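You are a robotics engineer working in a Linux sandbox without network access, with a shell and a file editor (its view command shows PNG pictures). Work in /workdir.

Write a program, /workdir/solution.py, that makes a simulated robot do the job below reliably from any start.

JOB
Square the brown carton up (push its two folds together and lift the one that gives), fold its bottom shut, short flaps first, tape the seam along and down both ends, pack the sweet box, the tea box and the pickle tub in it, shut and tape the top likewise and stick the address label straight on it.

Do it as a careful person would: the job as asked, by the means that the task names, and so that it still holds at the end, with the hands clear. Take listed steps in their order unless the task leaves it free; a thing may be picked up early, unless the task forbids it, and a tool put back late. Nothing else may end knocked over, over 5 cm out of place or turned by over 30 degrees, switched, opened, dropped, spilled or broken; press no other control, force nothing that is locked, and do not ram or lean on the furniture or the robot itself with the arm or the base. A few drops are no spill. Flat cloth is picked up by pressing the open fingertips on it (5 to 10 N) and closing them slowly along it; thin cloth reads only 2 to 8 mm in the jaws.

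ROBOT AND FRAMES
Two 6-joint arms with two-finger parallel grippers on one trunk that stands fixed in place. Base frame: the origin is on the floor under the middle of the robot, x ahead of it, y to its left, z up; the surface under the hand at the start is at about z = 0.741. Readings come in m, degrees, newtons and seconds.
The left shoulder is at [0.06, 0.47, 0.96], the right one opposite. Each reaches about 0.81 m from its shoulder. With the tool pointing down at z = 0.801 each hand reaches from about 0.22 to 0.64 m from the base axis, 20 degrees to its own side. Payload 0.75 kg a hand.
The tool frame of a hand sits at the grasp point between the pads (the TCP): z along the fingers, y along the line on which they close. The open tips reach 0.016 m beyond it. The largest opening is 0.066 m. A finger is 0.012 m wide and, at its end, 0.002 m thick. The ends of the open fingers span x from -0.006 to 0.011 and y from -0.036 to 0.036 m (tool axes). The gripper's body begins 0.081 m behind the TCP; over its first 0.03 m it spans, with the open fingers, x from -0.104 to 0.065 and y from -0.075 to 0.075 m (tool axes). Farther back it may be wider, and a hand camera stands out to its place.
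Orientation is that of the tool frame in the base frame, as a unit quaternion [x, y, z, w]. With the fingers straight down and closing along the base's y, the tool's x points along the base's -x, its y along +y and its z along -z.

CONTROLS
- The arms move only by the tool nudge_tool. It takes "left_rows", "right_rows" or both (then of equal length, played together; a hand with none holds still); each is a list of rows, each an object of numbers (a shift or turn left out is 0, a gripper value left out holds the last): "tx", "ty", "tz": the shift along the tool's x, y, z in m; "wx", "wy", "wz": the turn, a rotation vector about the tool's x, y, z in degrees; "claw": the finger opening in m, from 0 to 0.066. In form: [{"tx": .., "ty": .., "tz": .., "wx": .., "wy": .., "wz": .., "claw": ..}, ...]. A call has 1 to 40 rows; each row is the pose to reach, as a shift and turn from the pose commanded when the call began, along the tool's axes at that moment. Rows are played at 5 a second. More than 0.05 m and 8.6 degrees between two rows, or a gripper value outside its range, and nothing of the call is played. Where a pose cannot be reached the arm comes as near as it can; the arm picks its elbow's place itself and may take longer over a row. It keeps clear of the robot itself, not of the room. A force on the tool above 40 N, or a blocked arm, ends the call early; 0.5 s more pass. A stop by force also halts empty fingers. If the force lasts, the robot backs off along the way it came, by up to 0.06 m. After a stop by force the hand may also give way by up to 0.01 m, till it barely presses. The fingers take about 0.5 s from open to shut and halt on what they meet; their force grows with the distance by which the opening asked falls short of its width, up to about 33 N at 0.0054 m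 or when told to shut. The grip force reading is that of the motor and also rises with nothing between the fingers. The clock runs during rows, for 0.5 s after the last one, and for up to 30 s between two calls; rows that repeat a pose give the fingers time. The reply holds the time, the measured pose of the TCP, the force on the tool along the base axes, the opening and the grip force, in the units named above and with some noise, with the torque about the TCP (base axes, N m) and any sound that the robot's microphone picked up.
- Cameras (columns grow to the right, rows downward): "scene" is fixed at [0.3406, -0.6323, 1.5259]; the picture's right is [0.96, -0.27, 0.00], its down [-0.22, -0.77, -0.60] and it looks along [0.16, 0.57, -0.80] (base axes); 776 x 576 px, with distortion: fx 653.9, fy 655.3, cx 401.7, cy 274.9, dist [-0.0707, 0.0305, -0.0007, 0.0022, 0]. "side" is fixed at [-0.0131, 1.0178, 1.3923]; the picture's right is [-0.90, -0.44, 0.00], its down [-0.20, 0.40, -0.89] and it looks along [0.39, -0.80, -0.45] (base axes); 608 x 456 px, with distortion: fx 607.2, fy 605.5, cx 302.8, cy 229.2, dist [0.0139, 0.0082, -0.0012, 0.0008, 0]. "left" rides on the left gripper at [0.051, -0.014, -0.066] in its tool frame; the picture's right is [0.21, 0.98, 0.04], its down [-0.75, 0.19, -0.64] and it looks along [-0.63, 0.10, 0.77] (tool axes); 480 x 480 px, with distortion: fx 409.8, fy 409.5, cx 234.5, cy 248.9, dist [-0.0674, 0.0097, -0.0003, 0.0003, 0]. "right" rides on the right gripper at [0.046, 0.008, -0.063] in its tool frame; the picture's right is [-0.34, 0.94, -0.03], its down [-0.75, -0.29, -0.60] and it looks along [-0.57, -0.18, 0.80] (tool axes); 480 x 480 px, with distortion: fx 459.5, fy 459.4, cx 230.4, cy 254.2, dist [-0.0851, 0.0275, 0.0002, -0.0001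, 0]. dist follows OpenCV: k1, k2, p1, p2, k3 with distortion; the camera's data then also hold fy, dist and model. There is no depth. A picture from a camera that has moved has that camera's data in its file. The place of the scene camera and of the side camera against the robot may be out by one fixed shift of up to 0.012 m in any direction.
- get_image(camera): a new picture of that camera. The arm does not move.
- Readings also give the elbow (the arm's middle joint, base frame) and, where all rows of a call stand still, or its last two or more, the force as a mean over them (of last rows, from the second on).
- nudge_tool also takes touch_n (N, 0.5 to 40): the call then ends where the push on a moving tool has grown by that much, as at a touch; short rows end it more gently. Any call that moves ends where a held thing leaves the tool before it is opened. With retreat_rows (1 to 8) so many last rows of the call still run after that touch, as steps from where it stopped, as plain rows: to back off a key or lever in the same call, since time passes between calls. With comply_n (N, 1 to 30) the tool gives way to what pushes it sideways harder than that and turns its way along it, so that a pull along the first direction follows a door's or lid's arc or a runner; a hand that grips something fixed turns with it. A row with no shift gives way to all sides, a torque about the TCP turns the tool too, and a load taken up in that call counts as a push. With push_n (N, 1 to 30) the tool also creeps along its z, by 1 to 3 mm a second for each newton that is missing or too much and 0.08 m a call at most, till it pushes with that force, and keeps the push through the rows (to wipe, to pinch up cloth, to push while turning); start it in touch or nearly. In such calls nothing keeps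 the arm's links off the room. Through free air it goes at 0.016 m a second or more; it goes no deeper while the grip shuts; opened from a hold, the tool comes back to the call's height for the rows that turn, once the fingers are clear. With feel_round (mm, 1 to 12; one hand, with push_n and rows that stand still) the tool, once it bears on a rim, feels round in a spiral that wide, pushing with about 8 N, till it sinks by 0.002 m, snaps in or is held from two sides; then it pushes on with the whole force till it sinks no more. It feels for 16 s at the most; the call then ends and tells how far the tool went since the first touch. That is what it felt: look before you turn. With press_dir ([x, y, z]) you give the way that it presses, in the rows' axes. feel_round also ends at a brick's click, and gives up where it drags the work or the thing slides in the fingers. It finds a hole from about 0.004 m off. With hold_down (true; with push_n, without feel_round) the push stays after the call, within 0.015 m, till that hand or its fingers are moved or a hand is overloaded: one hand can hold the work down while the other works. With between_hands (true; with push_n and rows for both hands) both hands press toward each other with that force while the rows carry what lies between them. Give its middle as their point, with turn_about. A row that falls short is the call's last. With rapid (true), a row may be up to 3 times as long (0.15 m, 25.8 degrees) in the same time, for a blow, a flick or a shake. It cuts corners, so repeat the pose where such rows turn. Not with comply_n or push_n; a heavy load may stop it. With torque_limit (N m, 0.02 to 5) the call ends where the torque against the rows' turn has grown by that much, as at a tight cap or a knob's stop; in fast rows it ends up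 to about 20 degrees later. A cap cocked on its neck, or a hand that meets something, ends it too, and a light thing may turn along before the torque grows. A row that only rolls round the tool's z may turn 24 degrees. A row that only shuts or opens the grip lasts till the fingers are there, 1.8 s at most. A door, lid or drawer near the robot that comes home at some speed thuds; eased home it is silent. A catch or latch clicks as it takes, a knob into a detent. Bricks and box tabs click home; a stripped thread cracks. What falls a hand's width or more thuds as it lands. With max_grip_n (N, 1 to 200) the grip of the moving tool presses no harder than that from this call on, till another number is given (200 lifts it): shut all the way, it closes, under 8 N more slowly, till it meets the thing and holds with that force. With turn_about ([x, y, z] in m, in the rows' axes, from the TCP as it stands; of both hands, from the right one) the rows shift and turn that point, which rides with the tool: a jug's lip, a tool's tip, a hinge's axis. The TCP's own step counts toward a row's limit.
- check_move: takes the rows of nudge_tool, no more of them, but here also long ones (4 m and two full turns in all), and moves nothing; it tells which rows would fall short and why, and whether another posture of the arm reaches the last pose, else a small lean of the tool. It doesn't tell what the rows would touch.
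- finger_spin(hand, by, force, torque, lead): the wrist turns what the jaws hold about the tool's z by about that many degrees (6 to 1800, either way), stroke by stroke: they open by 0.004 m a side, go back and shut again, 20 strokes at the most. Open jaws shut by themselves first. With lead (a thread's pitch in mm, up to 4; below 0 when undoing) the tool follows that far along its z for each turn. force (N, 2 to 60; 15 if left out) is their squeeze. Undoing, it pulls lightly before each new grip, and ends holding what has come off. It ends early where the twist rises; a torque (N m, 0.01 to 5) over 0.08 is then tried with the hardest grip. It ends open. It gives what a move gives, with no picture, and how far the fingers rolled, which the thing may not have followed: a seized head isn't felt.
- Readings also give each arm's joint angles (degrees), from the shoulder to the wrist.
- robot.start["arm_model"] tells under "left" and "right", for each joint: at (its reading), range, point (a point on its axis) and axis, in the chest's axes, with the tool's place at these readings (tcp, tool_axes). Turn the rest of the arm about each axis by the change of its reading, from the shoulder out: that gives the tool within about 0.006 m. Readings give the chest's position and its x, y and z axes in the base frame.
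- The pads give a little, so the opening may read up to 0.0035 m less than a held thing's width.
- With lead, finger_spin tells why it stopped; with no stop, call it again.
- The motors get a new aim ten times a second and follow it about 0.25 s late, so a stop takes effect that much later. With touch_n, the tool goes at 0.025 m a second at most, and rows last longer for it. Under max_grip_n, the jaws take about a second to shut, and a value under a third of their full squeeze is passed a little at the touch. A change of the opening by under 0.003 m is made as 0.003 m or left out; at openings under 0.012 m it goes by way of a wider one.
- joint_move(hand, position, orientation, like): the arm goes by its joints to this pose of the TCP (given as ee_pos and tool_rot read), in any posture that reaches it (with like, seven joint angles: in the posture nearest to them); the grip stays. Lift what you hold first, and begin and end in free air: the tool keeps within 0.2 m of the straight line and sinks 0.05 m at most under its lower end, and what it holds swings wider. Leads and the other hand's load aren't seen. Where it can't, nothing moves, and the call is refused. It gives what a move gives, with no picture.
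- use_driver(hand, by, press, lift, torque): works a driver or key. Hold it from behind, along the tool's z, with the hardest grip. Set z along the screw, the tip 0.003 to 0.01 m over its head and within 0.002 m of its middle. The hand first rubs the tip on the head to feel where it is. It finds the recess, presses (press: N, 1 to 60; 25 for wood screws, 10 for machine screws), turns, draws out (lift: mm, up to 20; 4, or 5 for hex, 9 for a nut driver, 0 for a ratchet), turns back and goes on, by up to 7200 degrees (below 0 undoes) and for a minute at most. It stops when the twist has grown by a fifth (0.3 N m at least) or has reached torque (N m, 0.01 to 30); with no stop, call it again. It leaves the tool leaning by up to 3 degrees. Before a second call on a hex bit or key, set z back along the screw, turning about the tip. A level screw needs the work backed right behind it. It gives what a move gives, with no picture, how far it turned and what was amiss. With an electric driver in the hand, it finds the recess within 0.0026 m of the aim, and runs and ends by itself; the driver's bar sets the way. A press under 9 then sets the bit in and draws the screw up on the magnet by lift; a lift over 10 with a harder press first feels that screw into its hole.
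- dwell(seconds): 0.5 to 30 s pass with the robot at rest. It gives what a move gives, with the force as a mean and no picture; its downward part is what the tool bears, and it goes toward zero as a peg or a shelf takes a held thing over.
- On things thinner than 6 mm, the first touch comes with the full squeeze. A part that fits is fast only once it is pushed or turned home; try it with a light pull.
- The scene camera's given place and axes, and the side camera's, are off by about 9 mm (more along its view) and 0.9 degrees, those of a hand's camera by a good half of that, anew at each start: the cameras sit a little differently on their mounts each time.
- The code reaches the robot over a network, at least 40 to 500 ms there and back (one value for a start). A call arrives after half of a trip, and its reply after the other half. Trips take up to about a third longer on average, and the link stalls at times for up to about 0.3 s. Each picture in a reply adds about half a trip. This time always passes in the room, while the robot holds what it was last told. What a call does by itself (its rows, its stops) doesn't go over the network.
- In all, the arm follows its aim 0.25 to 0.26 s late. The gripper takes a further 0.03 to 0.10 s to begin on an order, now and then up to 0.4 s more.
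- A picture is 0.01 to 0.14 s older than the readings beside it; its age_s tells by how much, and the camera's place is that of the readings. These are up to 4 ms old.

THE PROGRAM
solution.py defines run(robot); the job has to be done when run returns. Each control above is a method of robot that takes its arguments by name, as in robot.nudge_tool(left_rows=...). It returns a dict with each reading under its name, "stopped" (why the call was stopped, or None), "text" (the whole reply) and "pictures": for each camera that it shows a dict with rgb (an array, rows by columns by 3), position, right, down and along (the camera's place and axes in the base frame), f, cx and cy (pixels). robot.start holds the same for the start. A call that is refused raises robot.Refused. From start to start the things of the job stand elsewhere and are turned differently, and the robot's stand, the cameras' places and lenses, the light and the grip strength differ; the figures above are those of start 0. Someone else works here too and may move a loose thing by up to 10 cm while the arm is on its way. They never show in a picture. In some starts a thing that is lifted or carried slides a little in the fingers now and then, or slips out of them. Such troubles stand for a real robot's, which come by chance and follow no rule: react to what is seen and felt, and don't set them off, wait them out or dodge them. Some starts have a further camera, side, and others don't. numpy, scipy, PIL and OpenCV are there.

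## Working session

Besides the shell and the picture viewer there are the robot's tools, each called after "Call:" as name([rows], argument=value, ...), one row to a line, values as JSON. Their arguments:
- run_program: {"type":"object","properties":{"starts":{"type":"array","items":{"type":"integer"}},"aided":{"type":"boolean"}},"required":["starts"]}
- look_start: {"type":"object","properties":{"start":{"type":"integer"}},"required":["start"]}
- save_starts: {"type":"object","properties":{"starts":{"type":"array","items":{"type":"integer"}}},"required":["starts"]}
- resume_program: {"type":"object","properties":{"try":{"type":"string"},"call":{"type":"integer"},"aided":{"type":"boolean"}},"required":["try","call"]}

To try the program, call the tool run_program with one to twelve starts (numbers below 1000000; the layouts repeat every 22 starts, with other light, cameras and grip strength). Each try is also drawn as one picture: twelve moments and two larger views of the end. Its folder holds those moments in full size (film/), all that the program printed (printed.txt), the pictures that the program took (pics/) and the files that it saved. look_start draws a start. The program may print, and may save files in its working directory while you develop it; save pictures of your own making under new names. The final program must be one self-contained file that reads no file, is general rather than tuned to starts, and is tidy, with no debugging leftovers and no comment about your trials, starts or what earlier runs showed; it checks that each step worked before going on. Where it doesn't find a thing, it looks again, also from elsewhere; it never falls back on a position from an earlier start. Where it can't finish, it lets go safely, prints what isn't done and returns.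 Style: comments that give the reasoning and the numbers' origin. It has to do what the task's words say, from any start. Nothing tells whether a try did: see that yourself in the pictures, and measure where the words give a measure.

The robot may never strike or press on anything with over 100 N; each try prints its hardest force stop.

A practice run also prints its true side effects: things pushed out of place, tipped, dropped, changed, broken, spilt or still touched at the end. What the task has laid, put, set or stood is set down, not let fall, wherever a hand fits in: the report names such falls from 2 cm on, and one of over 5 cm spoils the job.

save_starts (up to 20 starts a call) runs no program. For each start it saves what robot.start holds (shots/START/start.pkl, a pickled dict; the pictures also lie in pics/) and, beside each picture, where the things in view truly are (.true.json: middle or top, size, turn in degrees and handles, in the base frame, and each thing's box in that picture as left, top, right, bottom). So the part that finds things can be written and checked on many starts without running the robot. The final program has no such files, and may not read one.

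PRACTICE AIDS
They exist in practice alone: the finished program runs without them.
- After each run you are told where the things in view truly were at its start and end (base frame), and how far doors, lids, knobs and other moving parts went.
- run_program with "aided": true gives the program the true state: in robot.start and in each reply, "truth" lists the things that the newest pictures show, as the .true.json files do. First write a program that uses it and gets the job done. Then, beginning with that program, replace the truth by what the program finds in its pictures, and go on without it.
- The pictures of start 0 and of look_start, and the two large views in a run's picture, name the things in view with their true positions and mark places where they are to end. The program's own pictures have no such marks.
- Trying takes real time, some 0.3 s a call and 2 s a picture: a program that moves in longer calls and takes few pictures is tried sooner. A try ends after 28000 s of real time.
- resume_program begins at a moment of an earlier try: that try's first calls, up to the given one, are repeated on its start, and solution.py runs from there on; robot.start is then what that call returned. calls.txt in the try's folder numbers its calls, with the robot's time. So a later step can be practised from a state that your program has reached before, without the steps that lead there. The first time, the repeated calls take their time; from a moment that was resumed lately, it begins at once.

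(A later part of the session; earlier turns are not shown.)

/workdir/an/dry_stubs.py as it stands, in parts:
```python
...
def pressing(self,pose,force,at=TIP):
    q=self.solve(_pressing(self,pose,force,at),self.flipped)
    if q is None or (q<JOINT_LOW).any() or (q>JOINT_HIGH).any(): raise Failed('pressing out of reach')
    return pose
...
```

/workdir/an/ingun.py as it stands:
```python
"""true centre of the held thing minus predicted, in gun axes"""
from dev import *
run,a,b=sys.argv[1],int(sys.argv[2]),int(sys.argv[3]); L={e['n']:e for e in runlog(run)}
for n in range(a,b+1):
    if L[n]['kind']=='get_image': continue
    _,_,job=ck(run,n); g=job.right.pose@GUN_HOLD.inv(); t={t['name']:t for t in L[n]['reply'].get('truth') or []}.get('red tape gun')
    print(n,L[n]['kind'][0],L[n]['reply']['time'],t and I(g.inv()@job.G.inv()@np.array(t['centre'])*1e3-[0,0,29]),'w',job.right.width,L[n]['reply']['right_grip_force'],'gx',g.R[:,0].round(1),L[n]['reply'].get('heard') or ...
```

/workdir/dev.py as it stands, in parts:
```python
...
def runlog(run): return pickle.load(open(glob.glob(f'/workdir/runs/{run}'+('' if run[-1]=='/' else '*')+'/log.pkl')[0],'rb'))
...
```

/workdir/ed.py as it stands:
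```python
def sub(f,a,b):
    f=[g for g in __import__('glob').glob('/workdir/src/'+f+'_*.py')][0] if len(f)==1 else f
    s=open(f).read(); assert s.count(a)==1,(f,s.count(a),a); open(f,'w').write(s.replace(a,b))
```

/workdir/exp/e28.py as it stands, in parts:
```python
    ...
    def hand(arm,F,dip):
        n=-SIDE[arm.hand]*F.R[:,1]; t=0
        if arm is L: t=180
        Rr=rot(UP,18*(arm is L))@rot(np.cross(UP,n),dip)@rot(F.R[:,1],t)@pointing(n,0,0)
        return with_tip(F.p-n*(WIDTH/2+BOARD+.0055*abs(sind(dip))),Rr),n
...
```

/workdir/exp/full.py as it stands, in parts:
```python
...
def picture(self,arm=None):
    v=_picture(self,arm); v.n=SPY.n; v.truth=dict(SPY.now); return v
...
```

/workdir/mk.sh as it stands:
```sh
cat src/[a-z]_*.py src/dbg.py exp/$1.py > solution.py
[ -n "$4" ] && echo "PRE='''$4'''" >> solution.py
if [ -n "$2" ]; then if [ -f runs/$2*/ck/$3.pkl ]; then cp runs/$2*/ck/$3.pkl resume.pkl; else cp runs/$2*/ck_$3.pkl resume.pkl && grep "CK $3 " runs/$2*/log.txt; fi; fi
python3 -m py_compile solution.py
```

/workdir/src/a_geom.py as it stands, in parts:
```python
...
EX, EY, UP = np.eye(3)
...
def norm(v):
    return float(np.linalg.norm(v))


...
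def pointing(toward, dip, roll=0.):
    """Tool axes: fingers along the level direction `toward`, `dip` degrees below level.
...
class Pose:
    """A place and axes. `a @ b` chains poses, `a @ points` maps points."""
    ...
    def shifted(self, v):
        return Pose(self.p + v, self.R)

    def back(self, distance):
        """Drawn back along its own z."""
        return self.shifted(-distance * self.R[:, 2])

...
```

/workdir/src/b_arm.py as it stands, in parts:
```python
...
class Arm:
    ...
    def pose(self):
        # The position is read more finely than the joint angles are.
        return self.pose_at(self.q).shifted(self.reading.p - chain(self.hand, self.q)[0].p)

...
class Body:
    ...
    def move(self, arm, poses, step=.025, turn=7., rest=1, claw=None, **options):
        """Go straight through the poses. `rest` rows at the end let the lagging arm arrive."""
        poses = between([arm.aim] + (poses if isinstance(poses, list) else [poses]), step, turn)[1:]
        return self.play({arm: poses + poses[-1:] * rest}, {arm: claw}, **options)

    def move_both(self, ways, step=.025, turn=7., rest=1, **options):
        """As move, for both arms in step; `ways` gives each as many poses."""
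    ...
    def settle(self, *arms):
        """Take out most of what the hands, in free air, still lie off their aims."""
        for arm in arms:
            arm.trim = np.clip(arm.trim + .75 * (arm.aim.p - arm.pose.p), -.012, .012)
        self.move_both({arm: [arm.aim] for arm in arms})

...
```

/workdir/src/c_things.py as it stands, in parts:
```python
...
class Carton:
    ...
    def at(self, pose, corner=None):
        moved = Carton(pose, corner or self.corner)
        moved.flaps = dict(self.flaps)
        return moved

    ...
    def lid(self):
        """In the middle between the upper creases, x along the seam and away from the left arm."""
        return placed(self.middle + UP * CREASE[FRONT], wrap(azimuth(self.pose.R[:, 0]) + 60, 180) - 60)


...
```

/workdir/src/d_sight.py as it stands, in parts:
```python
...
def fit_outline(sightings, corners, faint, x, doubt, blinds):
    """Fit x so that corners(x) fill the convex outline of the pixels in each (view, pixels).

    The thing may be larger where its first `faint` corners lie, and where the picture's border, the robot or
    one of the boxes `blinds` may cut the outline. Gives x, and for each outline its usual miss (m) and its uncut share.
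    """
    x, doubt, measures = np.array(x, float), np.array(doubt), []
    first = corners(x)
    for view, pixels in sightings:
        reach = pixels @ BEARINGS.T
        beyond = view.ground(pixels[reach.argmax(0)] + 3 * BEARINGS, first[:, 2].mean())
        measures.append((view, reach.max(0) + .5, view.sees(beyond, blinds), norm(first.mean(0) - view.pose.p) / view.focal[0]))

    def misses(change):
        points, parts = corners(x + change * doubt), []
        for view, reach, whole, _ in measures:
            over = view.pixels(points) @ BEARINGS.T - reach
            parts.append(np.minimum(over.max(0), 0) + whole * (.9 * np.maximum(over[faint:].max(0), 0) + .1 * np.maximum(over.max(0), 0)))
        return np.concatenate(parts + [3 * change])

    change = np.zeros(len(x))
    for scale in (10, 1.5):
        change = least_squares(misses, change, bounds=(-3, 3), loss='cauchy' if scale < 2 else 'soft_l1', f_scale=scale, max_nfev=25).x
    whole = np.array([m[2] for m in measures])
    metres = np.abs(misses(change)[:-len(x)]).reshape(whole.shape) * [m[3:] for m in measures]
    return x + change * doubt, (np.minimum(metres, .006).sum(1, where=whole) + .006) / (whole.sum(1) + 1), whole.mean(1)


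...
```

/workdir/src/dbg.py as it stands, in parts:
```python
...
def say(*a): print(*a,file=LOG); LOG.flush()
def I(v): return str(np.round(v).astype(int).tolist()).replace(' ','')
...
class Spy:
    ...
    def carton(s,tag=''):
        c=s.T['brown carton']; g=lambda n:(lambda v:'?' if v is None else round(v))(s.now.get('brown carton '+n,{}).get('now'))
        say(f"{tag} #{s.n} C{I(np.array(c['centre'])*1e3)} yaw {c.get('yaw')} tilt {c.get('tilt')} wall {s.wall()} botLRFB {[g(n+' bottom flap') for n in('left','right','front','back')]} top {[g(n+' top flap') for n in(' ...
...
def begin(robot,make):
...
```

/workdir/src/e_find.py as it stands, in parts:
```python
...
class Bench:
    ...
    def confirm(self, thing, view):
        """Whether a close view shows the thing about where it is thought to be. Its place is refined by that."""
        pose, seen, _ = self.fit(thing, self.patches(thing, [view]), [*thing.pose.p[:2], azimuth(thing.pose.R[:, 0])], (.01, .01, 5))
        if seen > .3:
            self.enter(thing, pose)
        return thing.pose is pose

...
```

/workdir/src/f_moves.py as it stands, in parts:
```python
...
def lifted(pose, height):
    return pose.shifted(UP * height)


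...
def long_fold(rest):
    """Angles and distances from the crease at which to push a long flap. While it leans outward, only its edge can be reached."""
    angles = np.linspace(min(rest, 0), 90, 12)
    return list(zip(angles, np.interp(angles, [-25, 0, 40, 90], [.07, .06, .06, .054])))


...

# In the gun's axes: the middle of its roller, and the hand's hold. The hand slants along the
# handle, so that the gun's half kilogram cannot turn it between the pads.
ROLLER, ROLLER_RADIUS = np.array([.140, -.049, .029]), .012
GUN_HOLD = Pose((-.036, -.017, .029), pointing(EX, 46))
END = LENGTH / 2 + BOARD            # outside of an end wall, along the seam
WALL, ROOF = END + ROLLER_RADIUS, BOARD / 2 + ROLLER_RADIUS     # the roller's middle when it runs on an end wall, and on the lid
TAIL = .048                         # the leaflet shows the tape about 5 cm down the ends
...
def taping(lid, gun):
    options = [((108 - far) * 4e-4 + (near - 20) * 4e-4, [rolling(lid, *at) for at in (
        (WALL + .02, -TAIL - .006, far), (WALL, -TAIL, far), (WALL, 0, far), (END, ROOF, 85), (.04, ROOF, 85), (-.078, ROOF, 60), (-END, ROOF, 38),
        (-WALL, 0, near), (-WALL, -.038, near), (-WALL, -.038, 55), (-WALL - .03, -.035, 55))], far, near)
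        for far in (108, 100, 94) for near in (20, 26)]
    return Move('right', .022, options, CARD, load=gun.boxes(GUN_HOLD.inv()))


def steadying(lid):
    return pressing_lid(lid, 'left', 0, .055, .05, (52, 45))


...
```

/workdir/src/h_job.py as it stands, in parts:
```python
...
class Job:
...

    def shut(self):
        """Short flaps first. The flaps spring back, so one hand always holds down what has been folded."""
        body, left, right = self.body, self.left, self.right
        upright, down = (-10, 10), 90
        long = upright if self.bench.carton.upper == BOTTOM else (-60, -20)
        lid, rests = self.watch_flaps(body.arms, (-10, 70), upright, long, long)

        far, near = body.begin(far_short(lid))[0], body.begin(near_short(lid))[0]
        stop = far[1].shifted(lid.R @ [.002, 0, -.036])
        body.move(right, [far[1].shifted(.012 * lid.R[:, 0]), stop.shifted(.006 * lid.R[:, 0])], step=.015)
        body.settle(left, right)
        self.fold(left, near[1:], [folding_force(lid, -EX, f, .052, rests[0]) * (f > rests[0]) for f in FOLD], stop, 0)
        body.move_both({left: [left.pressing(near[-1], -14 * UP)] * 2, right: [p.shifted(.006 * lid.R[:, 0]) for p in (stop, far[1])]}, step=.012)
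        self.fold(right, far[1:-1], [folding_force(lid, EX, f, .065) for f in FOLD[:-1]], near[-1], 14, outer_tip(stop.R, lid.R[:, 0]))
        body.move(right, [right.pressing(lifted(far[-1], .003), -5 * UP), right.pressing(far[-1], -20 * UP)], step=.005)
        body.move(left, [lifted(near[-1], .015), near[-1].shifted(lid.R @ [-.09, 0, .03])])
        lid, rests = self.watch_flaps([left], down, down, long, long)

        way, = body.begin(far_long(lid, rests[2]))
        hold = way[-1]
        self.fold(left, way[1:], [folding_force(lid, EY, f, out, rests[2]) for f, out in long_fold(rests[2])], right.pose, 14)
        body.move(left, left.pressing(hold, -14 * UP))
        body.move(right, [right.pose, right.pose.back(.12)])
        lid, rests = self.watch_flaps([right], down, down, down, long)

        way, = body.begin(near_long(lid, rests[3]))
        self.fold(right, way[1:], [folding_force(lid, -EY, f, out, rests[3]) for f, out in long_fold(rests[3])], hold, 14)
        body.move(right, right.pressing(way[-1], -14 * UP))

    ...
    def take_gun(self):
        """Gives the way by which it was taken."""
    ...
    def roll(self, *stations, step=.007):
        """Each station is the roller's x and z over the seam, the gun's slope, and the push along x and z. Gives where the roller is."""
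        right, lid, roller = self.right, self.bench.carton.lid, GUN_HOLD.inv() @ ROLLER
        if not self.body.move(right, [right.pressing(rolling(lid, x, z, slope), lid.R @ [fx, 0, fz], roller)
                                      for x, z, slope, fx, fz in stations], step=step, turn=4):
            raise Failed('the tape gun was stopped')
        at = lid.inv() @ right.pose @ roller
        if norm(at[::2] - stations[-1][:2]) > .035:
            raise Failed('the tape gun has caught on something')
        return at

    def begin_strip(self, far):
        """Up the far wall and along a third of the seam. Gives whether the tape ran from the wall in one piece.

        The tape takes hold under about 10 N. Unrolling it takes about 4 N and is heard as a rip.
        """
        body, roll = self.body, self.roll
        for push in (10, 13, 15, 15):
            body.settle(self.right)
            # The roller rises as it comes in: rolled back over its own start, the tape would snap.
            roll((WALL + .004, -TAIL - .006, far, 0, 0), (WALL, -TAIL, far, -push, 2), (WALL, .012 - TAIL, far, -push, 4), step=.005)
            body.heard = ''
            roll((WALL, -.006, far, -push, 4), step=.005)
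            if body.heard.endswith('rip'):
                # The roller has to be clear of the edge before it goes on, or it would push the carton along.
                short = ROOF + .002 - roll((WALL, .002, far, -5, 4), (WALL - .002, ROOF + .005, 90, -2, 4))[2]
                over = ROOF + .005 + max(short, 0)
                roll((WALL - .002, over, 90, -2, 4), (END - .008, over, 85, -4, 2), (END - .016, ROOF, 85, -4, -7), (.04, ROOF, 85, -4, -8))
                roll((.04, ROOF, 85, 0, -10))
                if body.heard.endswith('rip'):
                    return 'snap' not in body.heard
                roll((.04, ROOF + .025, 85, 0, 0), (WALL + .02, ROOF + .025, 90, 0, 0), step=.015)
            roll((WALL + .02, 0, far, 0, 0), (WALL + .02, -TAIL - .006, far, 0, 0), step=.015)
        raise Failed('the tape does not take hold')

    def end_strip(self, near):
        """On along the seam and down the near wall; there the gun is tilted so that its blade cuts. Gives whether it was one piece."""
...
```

```bash
cd /workdir && cat > /tmp/e.py <<'EOF'
from ed import sub
sub('f','''# In the gun's axes: the middle of its roller, and the hand's hold. The hand slants along the
# handle, so that the gun's half kilogram cannot turn it between the pads.
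ROLLER, ROLLER_RADIUS = np.array([.140, -.049, .029]), .012
GUN_HOLD = Pose((-.036, -.017, .029), pointing(EX, 46))''','''# In the gun's axes: the middle of its roller, and the hand's hold. The hand slants so far along the
# handle that this rests against it before the gun's half kilogram has turned it by 2 degrees between the pads.
ROLLER, ROLLER_RADIUS = np.array([.140, -.049, .029]), .012
GUN_HOLD = Pose((-.036, -.017, .020), pointing(EX, 42))''')
sub('f','''(WALL, 0, far), (END, ROOF, 85)''','''(WALL, 0, far), (WALL, ROOF + .012, 90), (END, ROOF, 85)''')
sub('e','''        if seen > .3:''','''        if seen > .05:''')
sub('d','''(np.minimum(metres, .006).sum(1, where=whole) + .006) / (whole.sum(1) + 1)''','''(np.minimum(metres, .006).sum(1) + .004) / ((metres > 0).sum(1) + 1)''')
sub('h','''        body.move(right, [right.pressing(lifted(far[-1], .003), -5 * UP), right.pressing(far[-1], -20 * UP)], step=.005)
        body.move(left, [lifted(near[-1], .015), near[-1].shifted(lid.R @ [-.09, 0, .03])])
''','''        body.move(right, [right.pressing(lifted(far[-1], .003), -5 * UP), right.pressing(far[-1], -8 * UP)], step=.005)
        # A centimetre deep: any higher and the long flap jams on the short ones, much deeper and it meets the hand.
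        self.sink(right, far[-1].p[2] - .008)
        body.move_both({left: [lifted(near[-1], .015), near[-1].shifted(lid.R @ [-.09, 0, .03])],
                        right: [right.pressing(right.aim, -5 * UP)] * 2})
        self.sink(right, far[-1].p[2] - .01)
''')
sub('h','''for f, out in long_fold(rests[2])], right.pose, 14)''','''for f, out in long_fold(rests[2])], right.aim, 1)''')
sub('h','''    def shut(self):''','''    def sink(self, arm, height):
        """Press springy flaps harder or less hard, till the hand stands at that height."""
        for _ in range(4):
            if abs(arm.pose.p[2] - height) > .004:
                self.body.move(arm, lifted(arm.aim, np.clip(height - arm.pose.p[2], -.01, .01)), step=.005, rest=2)

    def shut(self):''')
sub('h',"for push in (10, 13, 15, 15):","for push in (11, 11, 13, 13):")
sub('h',"stations[-1][:2]) > .035:","stations[-1][:2]) > .03 + .0015 * norm(stations[-1][3:]):")
EOF
./py /tmp/e.py; cat exp/full.py > exp/g2.py && cat >> exp/g2.py <<'EOF'
def main(job):
    body,right,left,bench,roll=job.body,job.right,job.left,job.bench,job.roll; lid=bench.carton.lid; c0=bench.carton
    job.take_gun(); _,far,near=body.begin(taping(lid,bench.gun),.02,alone=True); say(far,near)
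    def R(tag,*st,**k):
        body.heard=''; at=roll(*st,**k); say(tag,SPY.n,I(at*1e3),right.width,body.heard)
    for j,(off,e,step) in enumerate(((0,far,.012),(-.025,98,.004),(-.048,far,.004))):
        bench.carton=c0.at(c0.pose.shifted(off*lid.R[:,1]))
        if j: roll((-WALL - .02, ROOF + .03, 50, 0, 0), (-.06, ROOF + .03, 65, 0, 0), (.04, ROOF + .025, 85, 0, 0), (WALL + .02, ROOF + .025, 90, 0, 0),(WALL + .02, -TAIL, e, 0, 0), step=.018)
        R('pre',(WALL+.012,-TAIL,e,0,0)); body.settle(right)
        R('press',(WALL,-TAIL,e,-11,0),step=.005)
        R('up',(WALL,-.03,e,-11,2),step=step)
        R('up',(WALL,-.008,e,-11,3),step=step)
        R('edge',(WALL, .002, e, -5, 4), (WALL - .002, ROOF + .012, 90, -2, 4)); bench.sight.picture()
        R('top',(END - .008, ROOF+.012, 85, -4, 2), (END - .02, ROOF, 85, -4, -7), (.04, ROOF, 85, -4, -8),(.04, ROOF, 85, 0, -10))
        if not j:
            body.move(left, [left.pose, left.pose.back(.08)], step=.015)
            (above, hold), = body.begin(steadying(lid), .015)
            body.move(left, [hold, left.pressing(hold, -18 * UP)], step=.01)
        say('whole',job.end_strip(near)); bench.sight.picture()
EOF
sh mk.sh g2 060_start16 199
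```

```text
(no output)
```

Call:
resume_program(try="060_start16", call=199, aided=true)

```text
start 16: the program ran to its end; ended at 424 s after 20 calls; force stops 0; side effects: parcel back bottom is still touched; parcel front bottom is still touched; picture: runs/063_start16/film.png
truly, at the start (base frame, m): brown carton middle [0.504, -0.144, 0.734], turned -103.0 degrees; sweet box middle [0.345, 0.173, 0.75], turned -94.0 degrees; brown carton inside top [0.461, -0.134, 0.811], turned -103.0 degrees; tea box middle [0.336, 0.026, 0.752], turned -63.0 degrees; pickle tub middle [0.407, 0.035, 0.752], turned 170.0 degrees; address label middle [0.514, 0.153, 0.808], turned -80.0 degrees; label feeder middle [0.539, 0.158, 0.77], turned -80.0 degrees; brown carton left bottom flap middle [0.428, -0.095, 0.741], turned to 0.0 degrees (shut 90.0, open 0.0); brown carton front bottom flap middle [0.418, -0.124, 0.734], turned to 0.0 degrees (shut 90.0, open 0.0); brown carton back bottom flap middle [0.384, -0.27, 0.743], turned to 0.0 degrees (shut 90.0, open 0.0); brown carton left wall middle [0.511, -0.114, 0.741], turned to 2.0 degrees (shut 90.0, open 0.0); brown carton right bottom flap middle [0.381, -0.3, 0.737], turned to -0.0 degrees (shut 90.0, open 0.0); brown carton back wall middle [0.471, -0.29, 0.743], turned to 178.0 degrees (shut 90.0, open 0.0); brown carton right wall middle [0.464, -0.319, 0.737], turned to 2.0 degrees (shut 90.0, open 0.0); brown carton left top flap middle [0.594, -0.133, 0.741], turned to 0.0 degrees (shut 90.0, open 0.0); brown carton front top flap middle [0.591, -0.164, 0.734], turned to 0.0 degrees (shut 90.0, open 0.0)
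truly, at the end (base frame, m): brown carton middle [0.378, -0.156, 0.858], turned -26.0 degrees; sweet box middle [0.555, 0.308, 0.75], turned -17.0 degrees; brown carton inside top [0.412, -0.088, 0.903], turned -26.0 degrees; tea box middle [0.406, 0.299, 0.752], turned -171.0 degrees; pickle tub middle [0.259, 0.262, 0.752], turned 48.0 degrees; address label middle [0.514, 0.153, 0.808], turned -80.0 degrees; brown carton left bottom flap middle [0.353, -0.06, 0.906], turned to 89.7 degrees (shut 90.0, open 0.0); brown carton left wall middle [0.319, -0.041, 0.859], turned to 87.4 degrees (shut 90.0, open 0.0); brown carton back bottom flap middle [0.435, -0.056, 0.91], turned to 88.9 degrees (shut 90.0, open 0.0); brown carton front bottom flap middle [0.395, -0.122, 0.91], turned to 89.3 degrees (shut 90.0, open 0.0); brown carton back wall middle [0.452, -0.022, 0.859], turned to 92.6 degrees (shut 90.0, open 0.0); brown carton right bottom flap middle [0.477, -0.118, 0.906], turned to 89.7 degrees (shut 90.0, open 0.0); brown carton left top flap middle [0.319, -0.041, 0.774], turned to -1.3 degrees (shut 90.0, open 0.0); brown carton back top flap middle [0.452, -0.021, 0.77], turned to -0.3 degrees (shut 90.0, open 0.0); brown carton front top flap middle [0.38, -0.152, 0.77], turned to 7.0 degrees (shut 90.0, open 0.0); brown carton right wall middle [0.511, -0.137, 0.859], turned to 87.4 degrees (shut 90.0, open 0.0)
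truly, parts that move: brown carton left bottom flap turns from 90 (shut) to 0 (open) degrees: 0 at the start, 0 to 101.9 on the way, 89.7 at the end; brown carton front bottom flap turns from 90 (shut) to 0 (open) degrees: 0 at the start, 0 to 90.6 on the way, 89.3 at the end; brown carton back bottom flap turns from 90 (shut) to 0 (open) degrees: 0 at the start, 0 to 90.7 on the way, 88.9 at the end; brown carton left wall turns from 90 (shut) to 0 (open) degrees: 2 at the start, 2 to 87.4 on the way, 87.4 at the end; brown carton right bottom flap turns from 90 (shut) to 0 (open) degrees: -0 at the start, -0 to 102.4 on the way, 89.7 at the end; brown carton back wall turns from 90 (shut) to 0 (open) degrees: 178 at the start, 92.6 to 178 on the way, 92.6 at the end; brown carton right wall turns from 90 (shut) to 0 (open) degrees: 2 at the start, 2 to 87.4 on the way, 87.4 at the end; brown carton left top flap turns from 90 (shut) to 0 (open) degrees: 0 at the start, -1.3 to 0 on the way, -1.3 at the end
```

```bash
cd /workdir && cat runs/063*/log.txt | sed "s/^TEXT \([0-9]*\) \['heard:/\1/" | tr '\n' ';'; ls runs/063*/p | tr '\n' ' '
```

```text
REFUSED joint_move it found no way there; nothing moved;REFUSED joint_move it found no way there; nothing moved;108 20;pre 210 [135,-2,-50] 0.0218 ;press 212 [97,9,-48] 0.0251 ;up 213 [94,10,-21] 0.0254 ;up 214 [93,12,4] 0.0254 ;edge 215 [120,2,34] 0.0221 ;217 rip, snap', 'stopped in row 22 (right hand): the held thing left the tool; the commanded pose is now the measured one'];EXC 217 Failed('the tape gun was stopped') R>roll | ["raise Failed('the tape gun was stopped')"] ;real 44;201_right.png 216_scene.png 
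```

```bash
cd /workdir && ./py an/ingun.py 063 205 217 | cut -c1-70; python3 - <<'EOF'
import cv2,numpy as np,glob
a=cv2.imread('runs/063_start16/p/216_scene.png')[30:330,200:600]; f=sorted(glob.glob('runs/063_start16/film/*'))[-1]; b=cv2.imread(f); b=cv2.resize(b,(776,576))[30:330,200:600]
cv2.imwrite('v/a.png',cv2.resize(np.hstack([a,b]),None,fx=1.7,fy=1.7,interpolation=cv2.INTER_CUBIC))
EOF
```

```text
205 n 397.5 [22,1,-35] w 0.0218 21.1 gx [1.  0.3 0. ] 
206 j 399.8 [12,0,-52] w 0.0218 21.2 gx [ 1.  -0.2  0. ] 
207 j 401.2 [17,-2,-48] w 0.0218 21.0 gx [ 0.8 -0.6 -0.1] 
208 j 403.2 [26,-1,-32] w 0.0218 21.3 gx [ 0.5 -0.2 -0.9] 
209 j 404.8 [27,-1,-30] w 0.0218 20.5 gx [-0.3  0.1 -1. ] 
210 n 406.2 [28,0,-30] w 0.0218 20.9 gx [-0.3  0.1 -1. ] 
211 n 407.4 [27,0,-31] w 0.0218 21.3 gx [-0.3  0.1 -1. ] 
212 n 410.8 [25,12,-25] w 0.0251 20.7 gx [-0.3  0.1 -0.9] 
213 n 412.2 [24,13,-25] w 0.0254 21.2 gx [-0.3  0.1 -0.9] 
214 n 413.7 [23,13,-25] w 0.0254 20.2 gx [-0.3  0.2 -0.9] 
215 n 417.3 [32,1,-23] w 0.0221 21.1 gx [ 0.  0. -1.] 
217 n 423.4 None w 0.0 16.5 gx [ 0.  -0.1 -1. ] rip, snap
```

View /workdir/v/a.png

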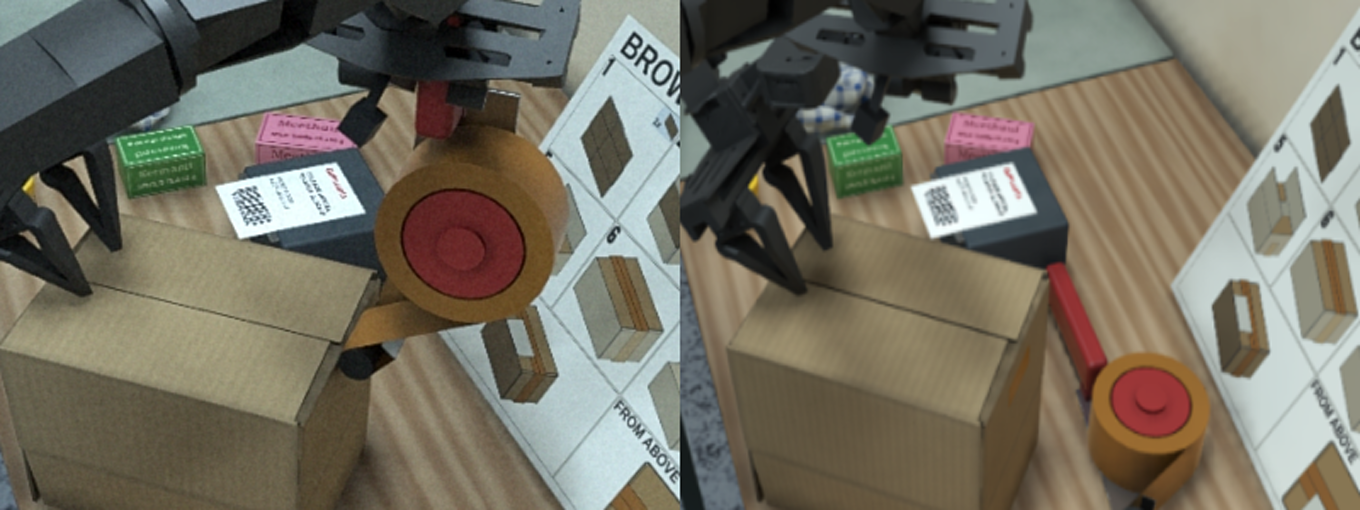

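```bash
cd /workdir && ./py an/ingun.py 063 200 205 | cut -c1-70; ./py an/calls.py 063 200 207 gun | sed 's/C\[.*\] gun/gun/'; grep -n "GUN_HOLD =" solution.py; ./py -c "
from dev import *
for e in runlog('063')[3:7]: print(e['n'],e['reply']['right_joint angles'],[ {k:round(v,3) for k,v in r.items()} for r in e['kw']['right_rows'][-1:]])"
```

```text
200 j 389.6 [54,-13,-96] w 0.04 0.0 gx [ 1.   0.3 -0. ] 
202 n 392.6 [19,-8,-37] w 0.0403 0.2 gx [1.  0.3 0.1] 
203 n 393.8 [21,-8,-32] w 0.0397 0.1 gx [1.  0.3 0.1] 
204 n 395.6 [21,-8,-32] w 0.0232 20.6 gx [1.  0.3 0.1] 
205 n 397.5 [22,1,-35] w 0.0218 21.1 gx [1.  0.3 0. ] 
200 j r0 [565,-520,839] F[-3,1,3] w40 gun[645,-498,761] y-3 t0  
201 g right gun[645,-498,761] y-3 t0  
202 n r9 [632,-513,777] F[-12,-1,24] w40 gun[679,-496,761] y-3 t0  
203 n r2 [628,-512,774] F[0,-2,28] w40 gun[677,-496,765] y-3 t6  
204 n r4 [628,-508,774] F[1,-1,26] w23 gun[678,-491,765] y5 t6  
205 n r6 [582,-507,790] F[5,0,-9] w22 gun[628,-482,773] y17 t5  
206 j r0 [654,-525,860] F[1,-1,-8] w22 gun[704,-512,834] y-7 t28  
207 j r0 [690,-494,932] F[2,-1,-10] w22 gun[748,-494,916] y-20 t51  
1560:GUN_HOLD = Pose((-.036, -.017, .020), pointing(EX, 42))
202 [-11.8, 40.4, 0.0, 103.6, -62.8, -27.1, -143.1] [{'tx': -0.036, 'ty': 0.0, 'tz': 0.104, 'wx': -0.458, 'wy': 0.736, 'wz': 0.412}]
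203 [-11.7, 40.5, 0.0, 105.6, -55.3, -29.0, -149.6] [{'tx': -0.019, 'ty': -0.012, 'tz': -0.0, 'wx': 0.36, 'wy': -0.209, 'wz': 0.188}]
204 [-11.2, 40.5, 0.0, 105.7, -54.8, -29.0, -149.8] [{'tx': 0.0, 'ty': 0.0, 'tz': 0.0, 'wx': 0.0, 'wy': 0.0, 'wz': 0.0, 'claw': 0.0}]
205 [-12.3, 32.0, 0.0, 114.3, -66.5, -25.6, -140.6] [{'tx': 0.045, 'ty': 0.007, 'tz': -0.064, 'wx': -0.973, 'wy': 1.191, 'wz': -0.124}]
```

```bash
cd /workdir && wc src/*.py && cat mk.sh
```

```text
   292   1526  10633 src/a_geom.py
   317   1958  15804 src/b_arm.py
   122    442   6893 src/bot1.py
   163    949   6553 src/c_things.py
    16     64    912 src/cal0.py
   296   2129  16340 src/d_sight.py
   127    540   7763 src/dbg.py
   261   1886  14859 src/e_find.py
   346   2710  18435 src/f_moves.py
    99    604   5349 src/g_plan.py
   430   2814  25514 src/h_job.py
    43    138   2213 src/kin.py
  2512  15760 131268 total
cat src/[a-z]_*.py src/dbg.py exp/$1.py > solution.py
[ -n "$4" ] && echo "PRE='''$4'''" >> solution.py
if [ -n "$2" ]; then if [ -f runs/$2*/ck/$3.pkl ]; then cp runs/$2*/ck/$3.pkl resume.pkl; else cp runs/$2*/ck_$3.pkl resume.pkl && grep "CK $3 " runs/$2*/log.txt; fi; fi
python3 -m py_compile solution.py
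```

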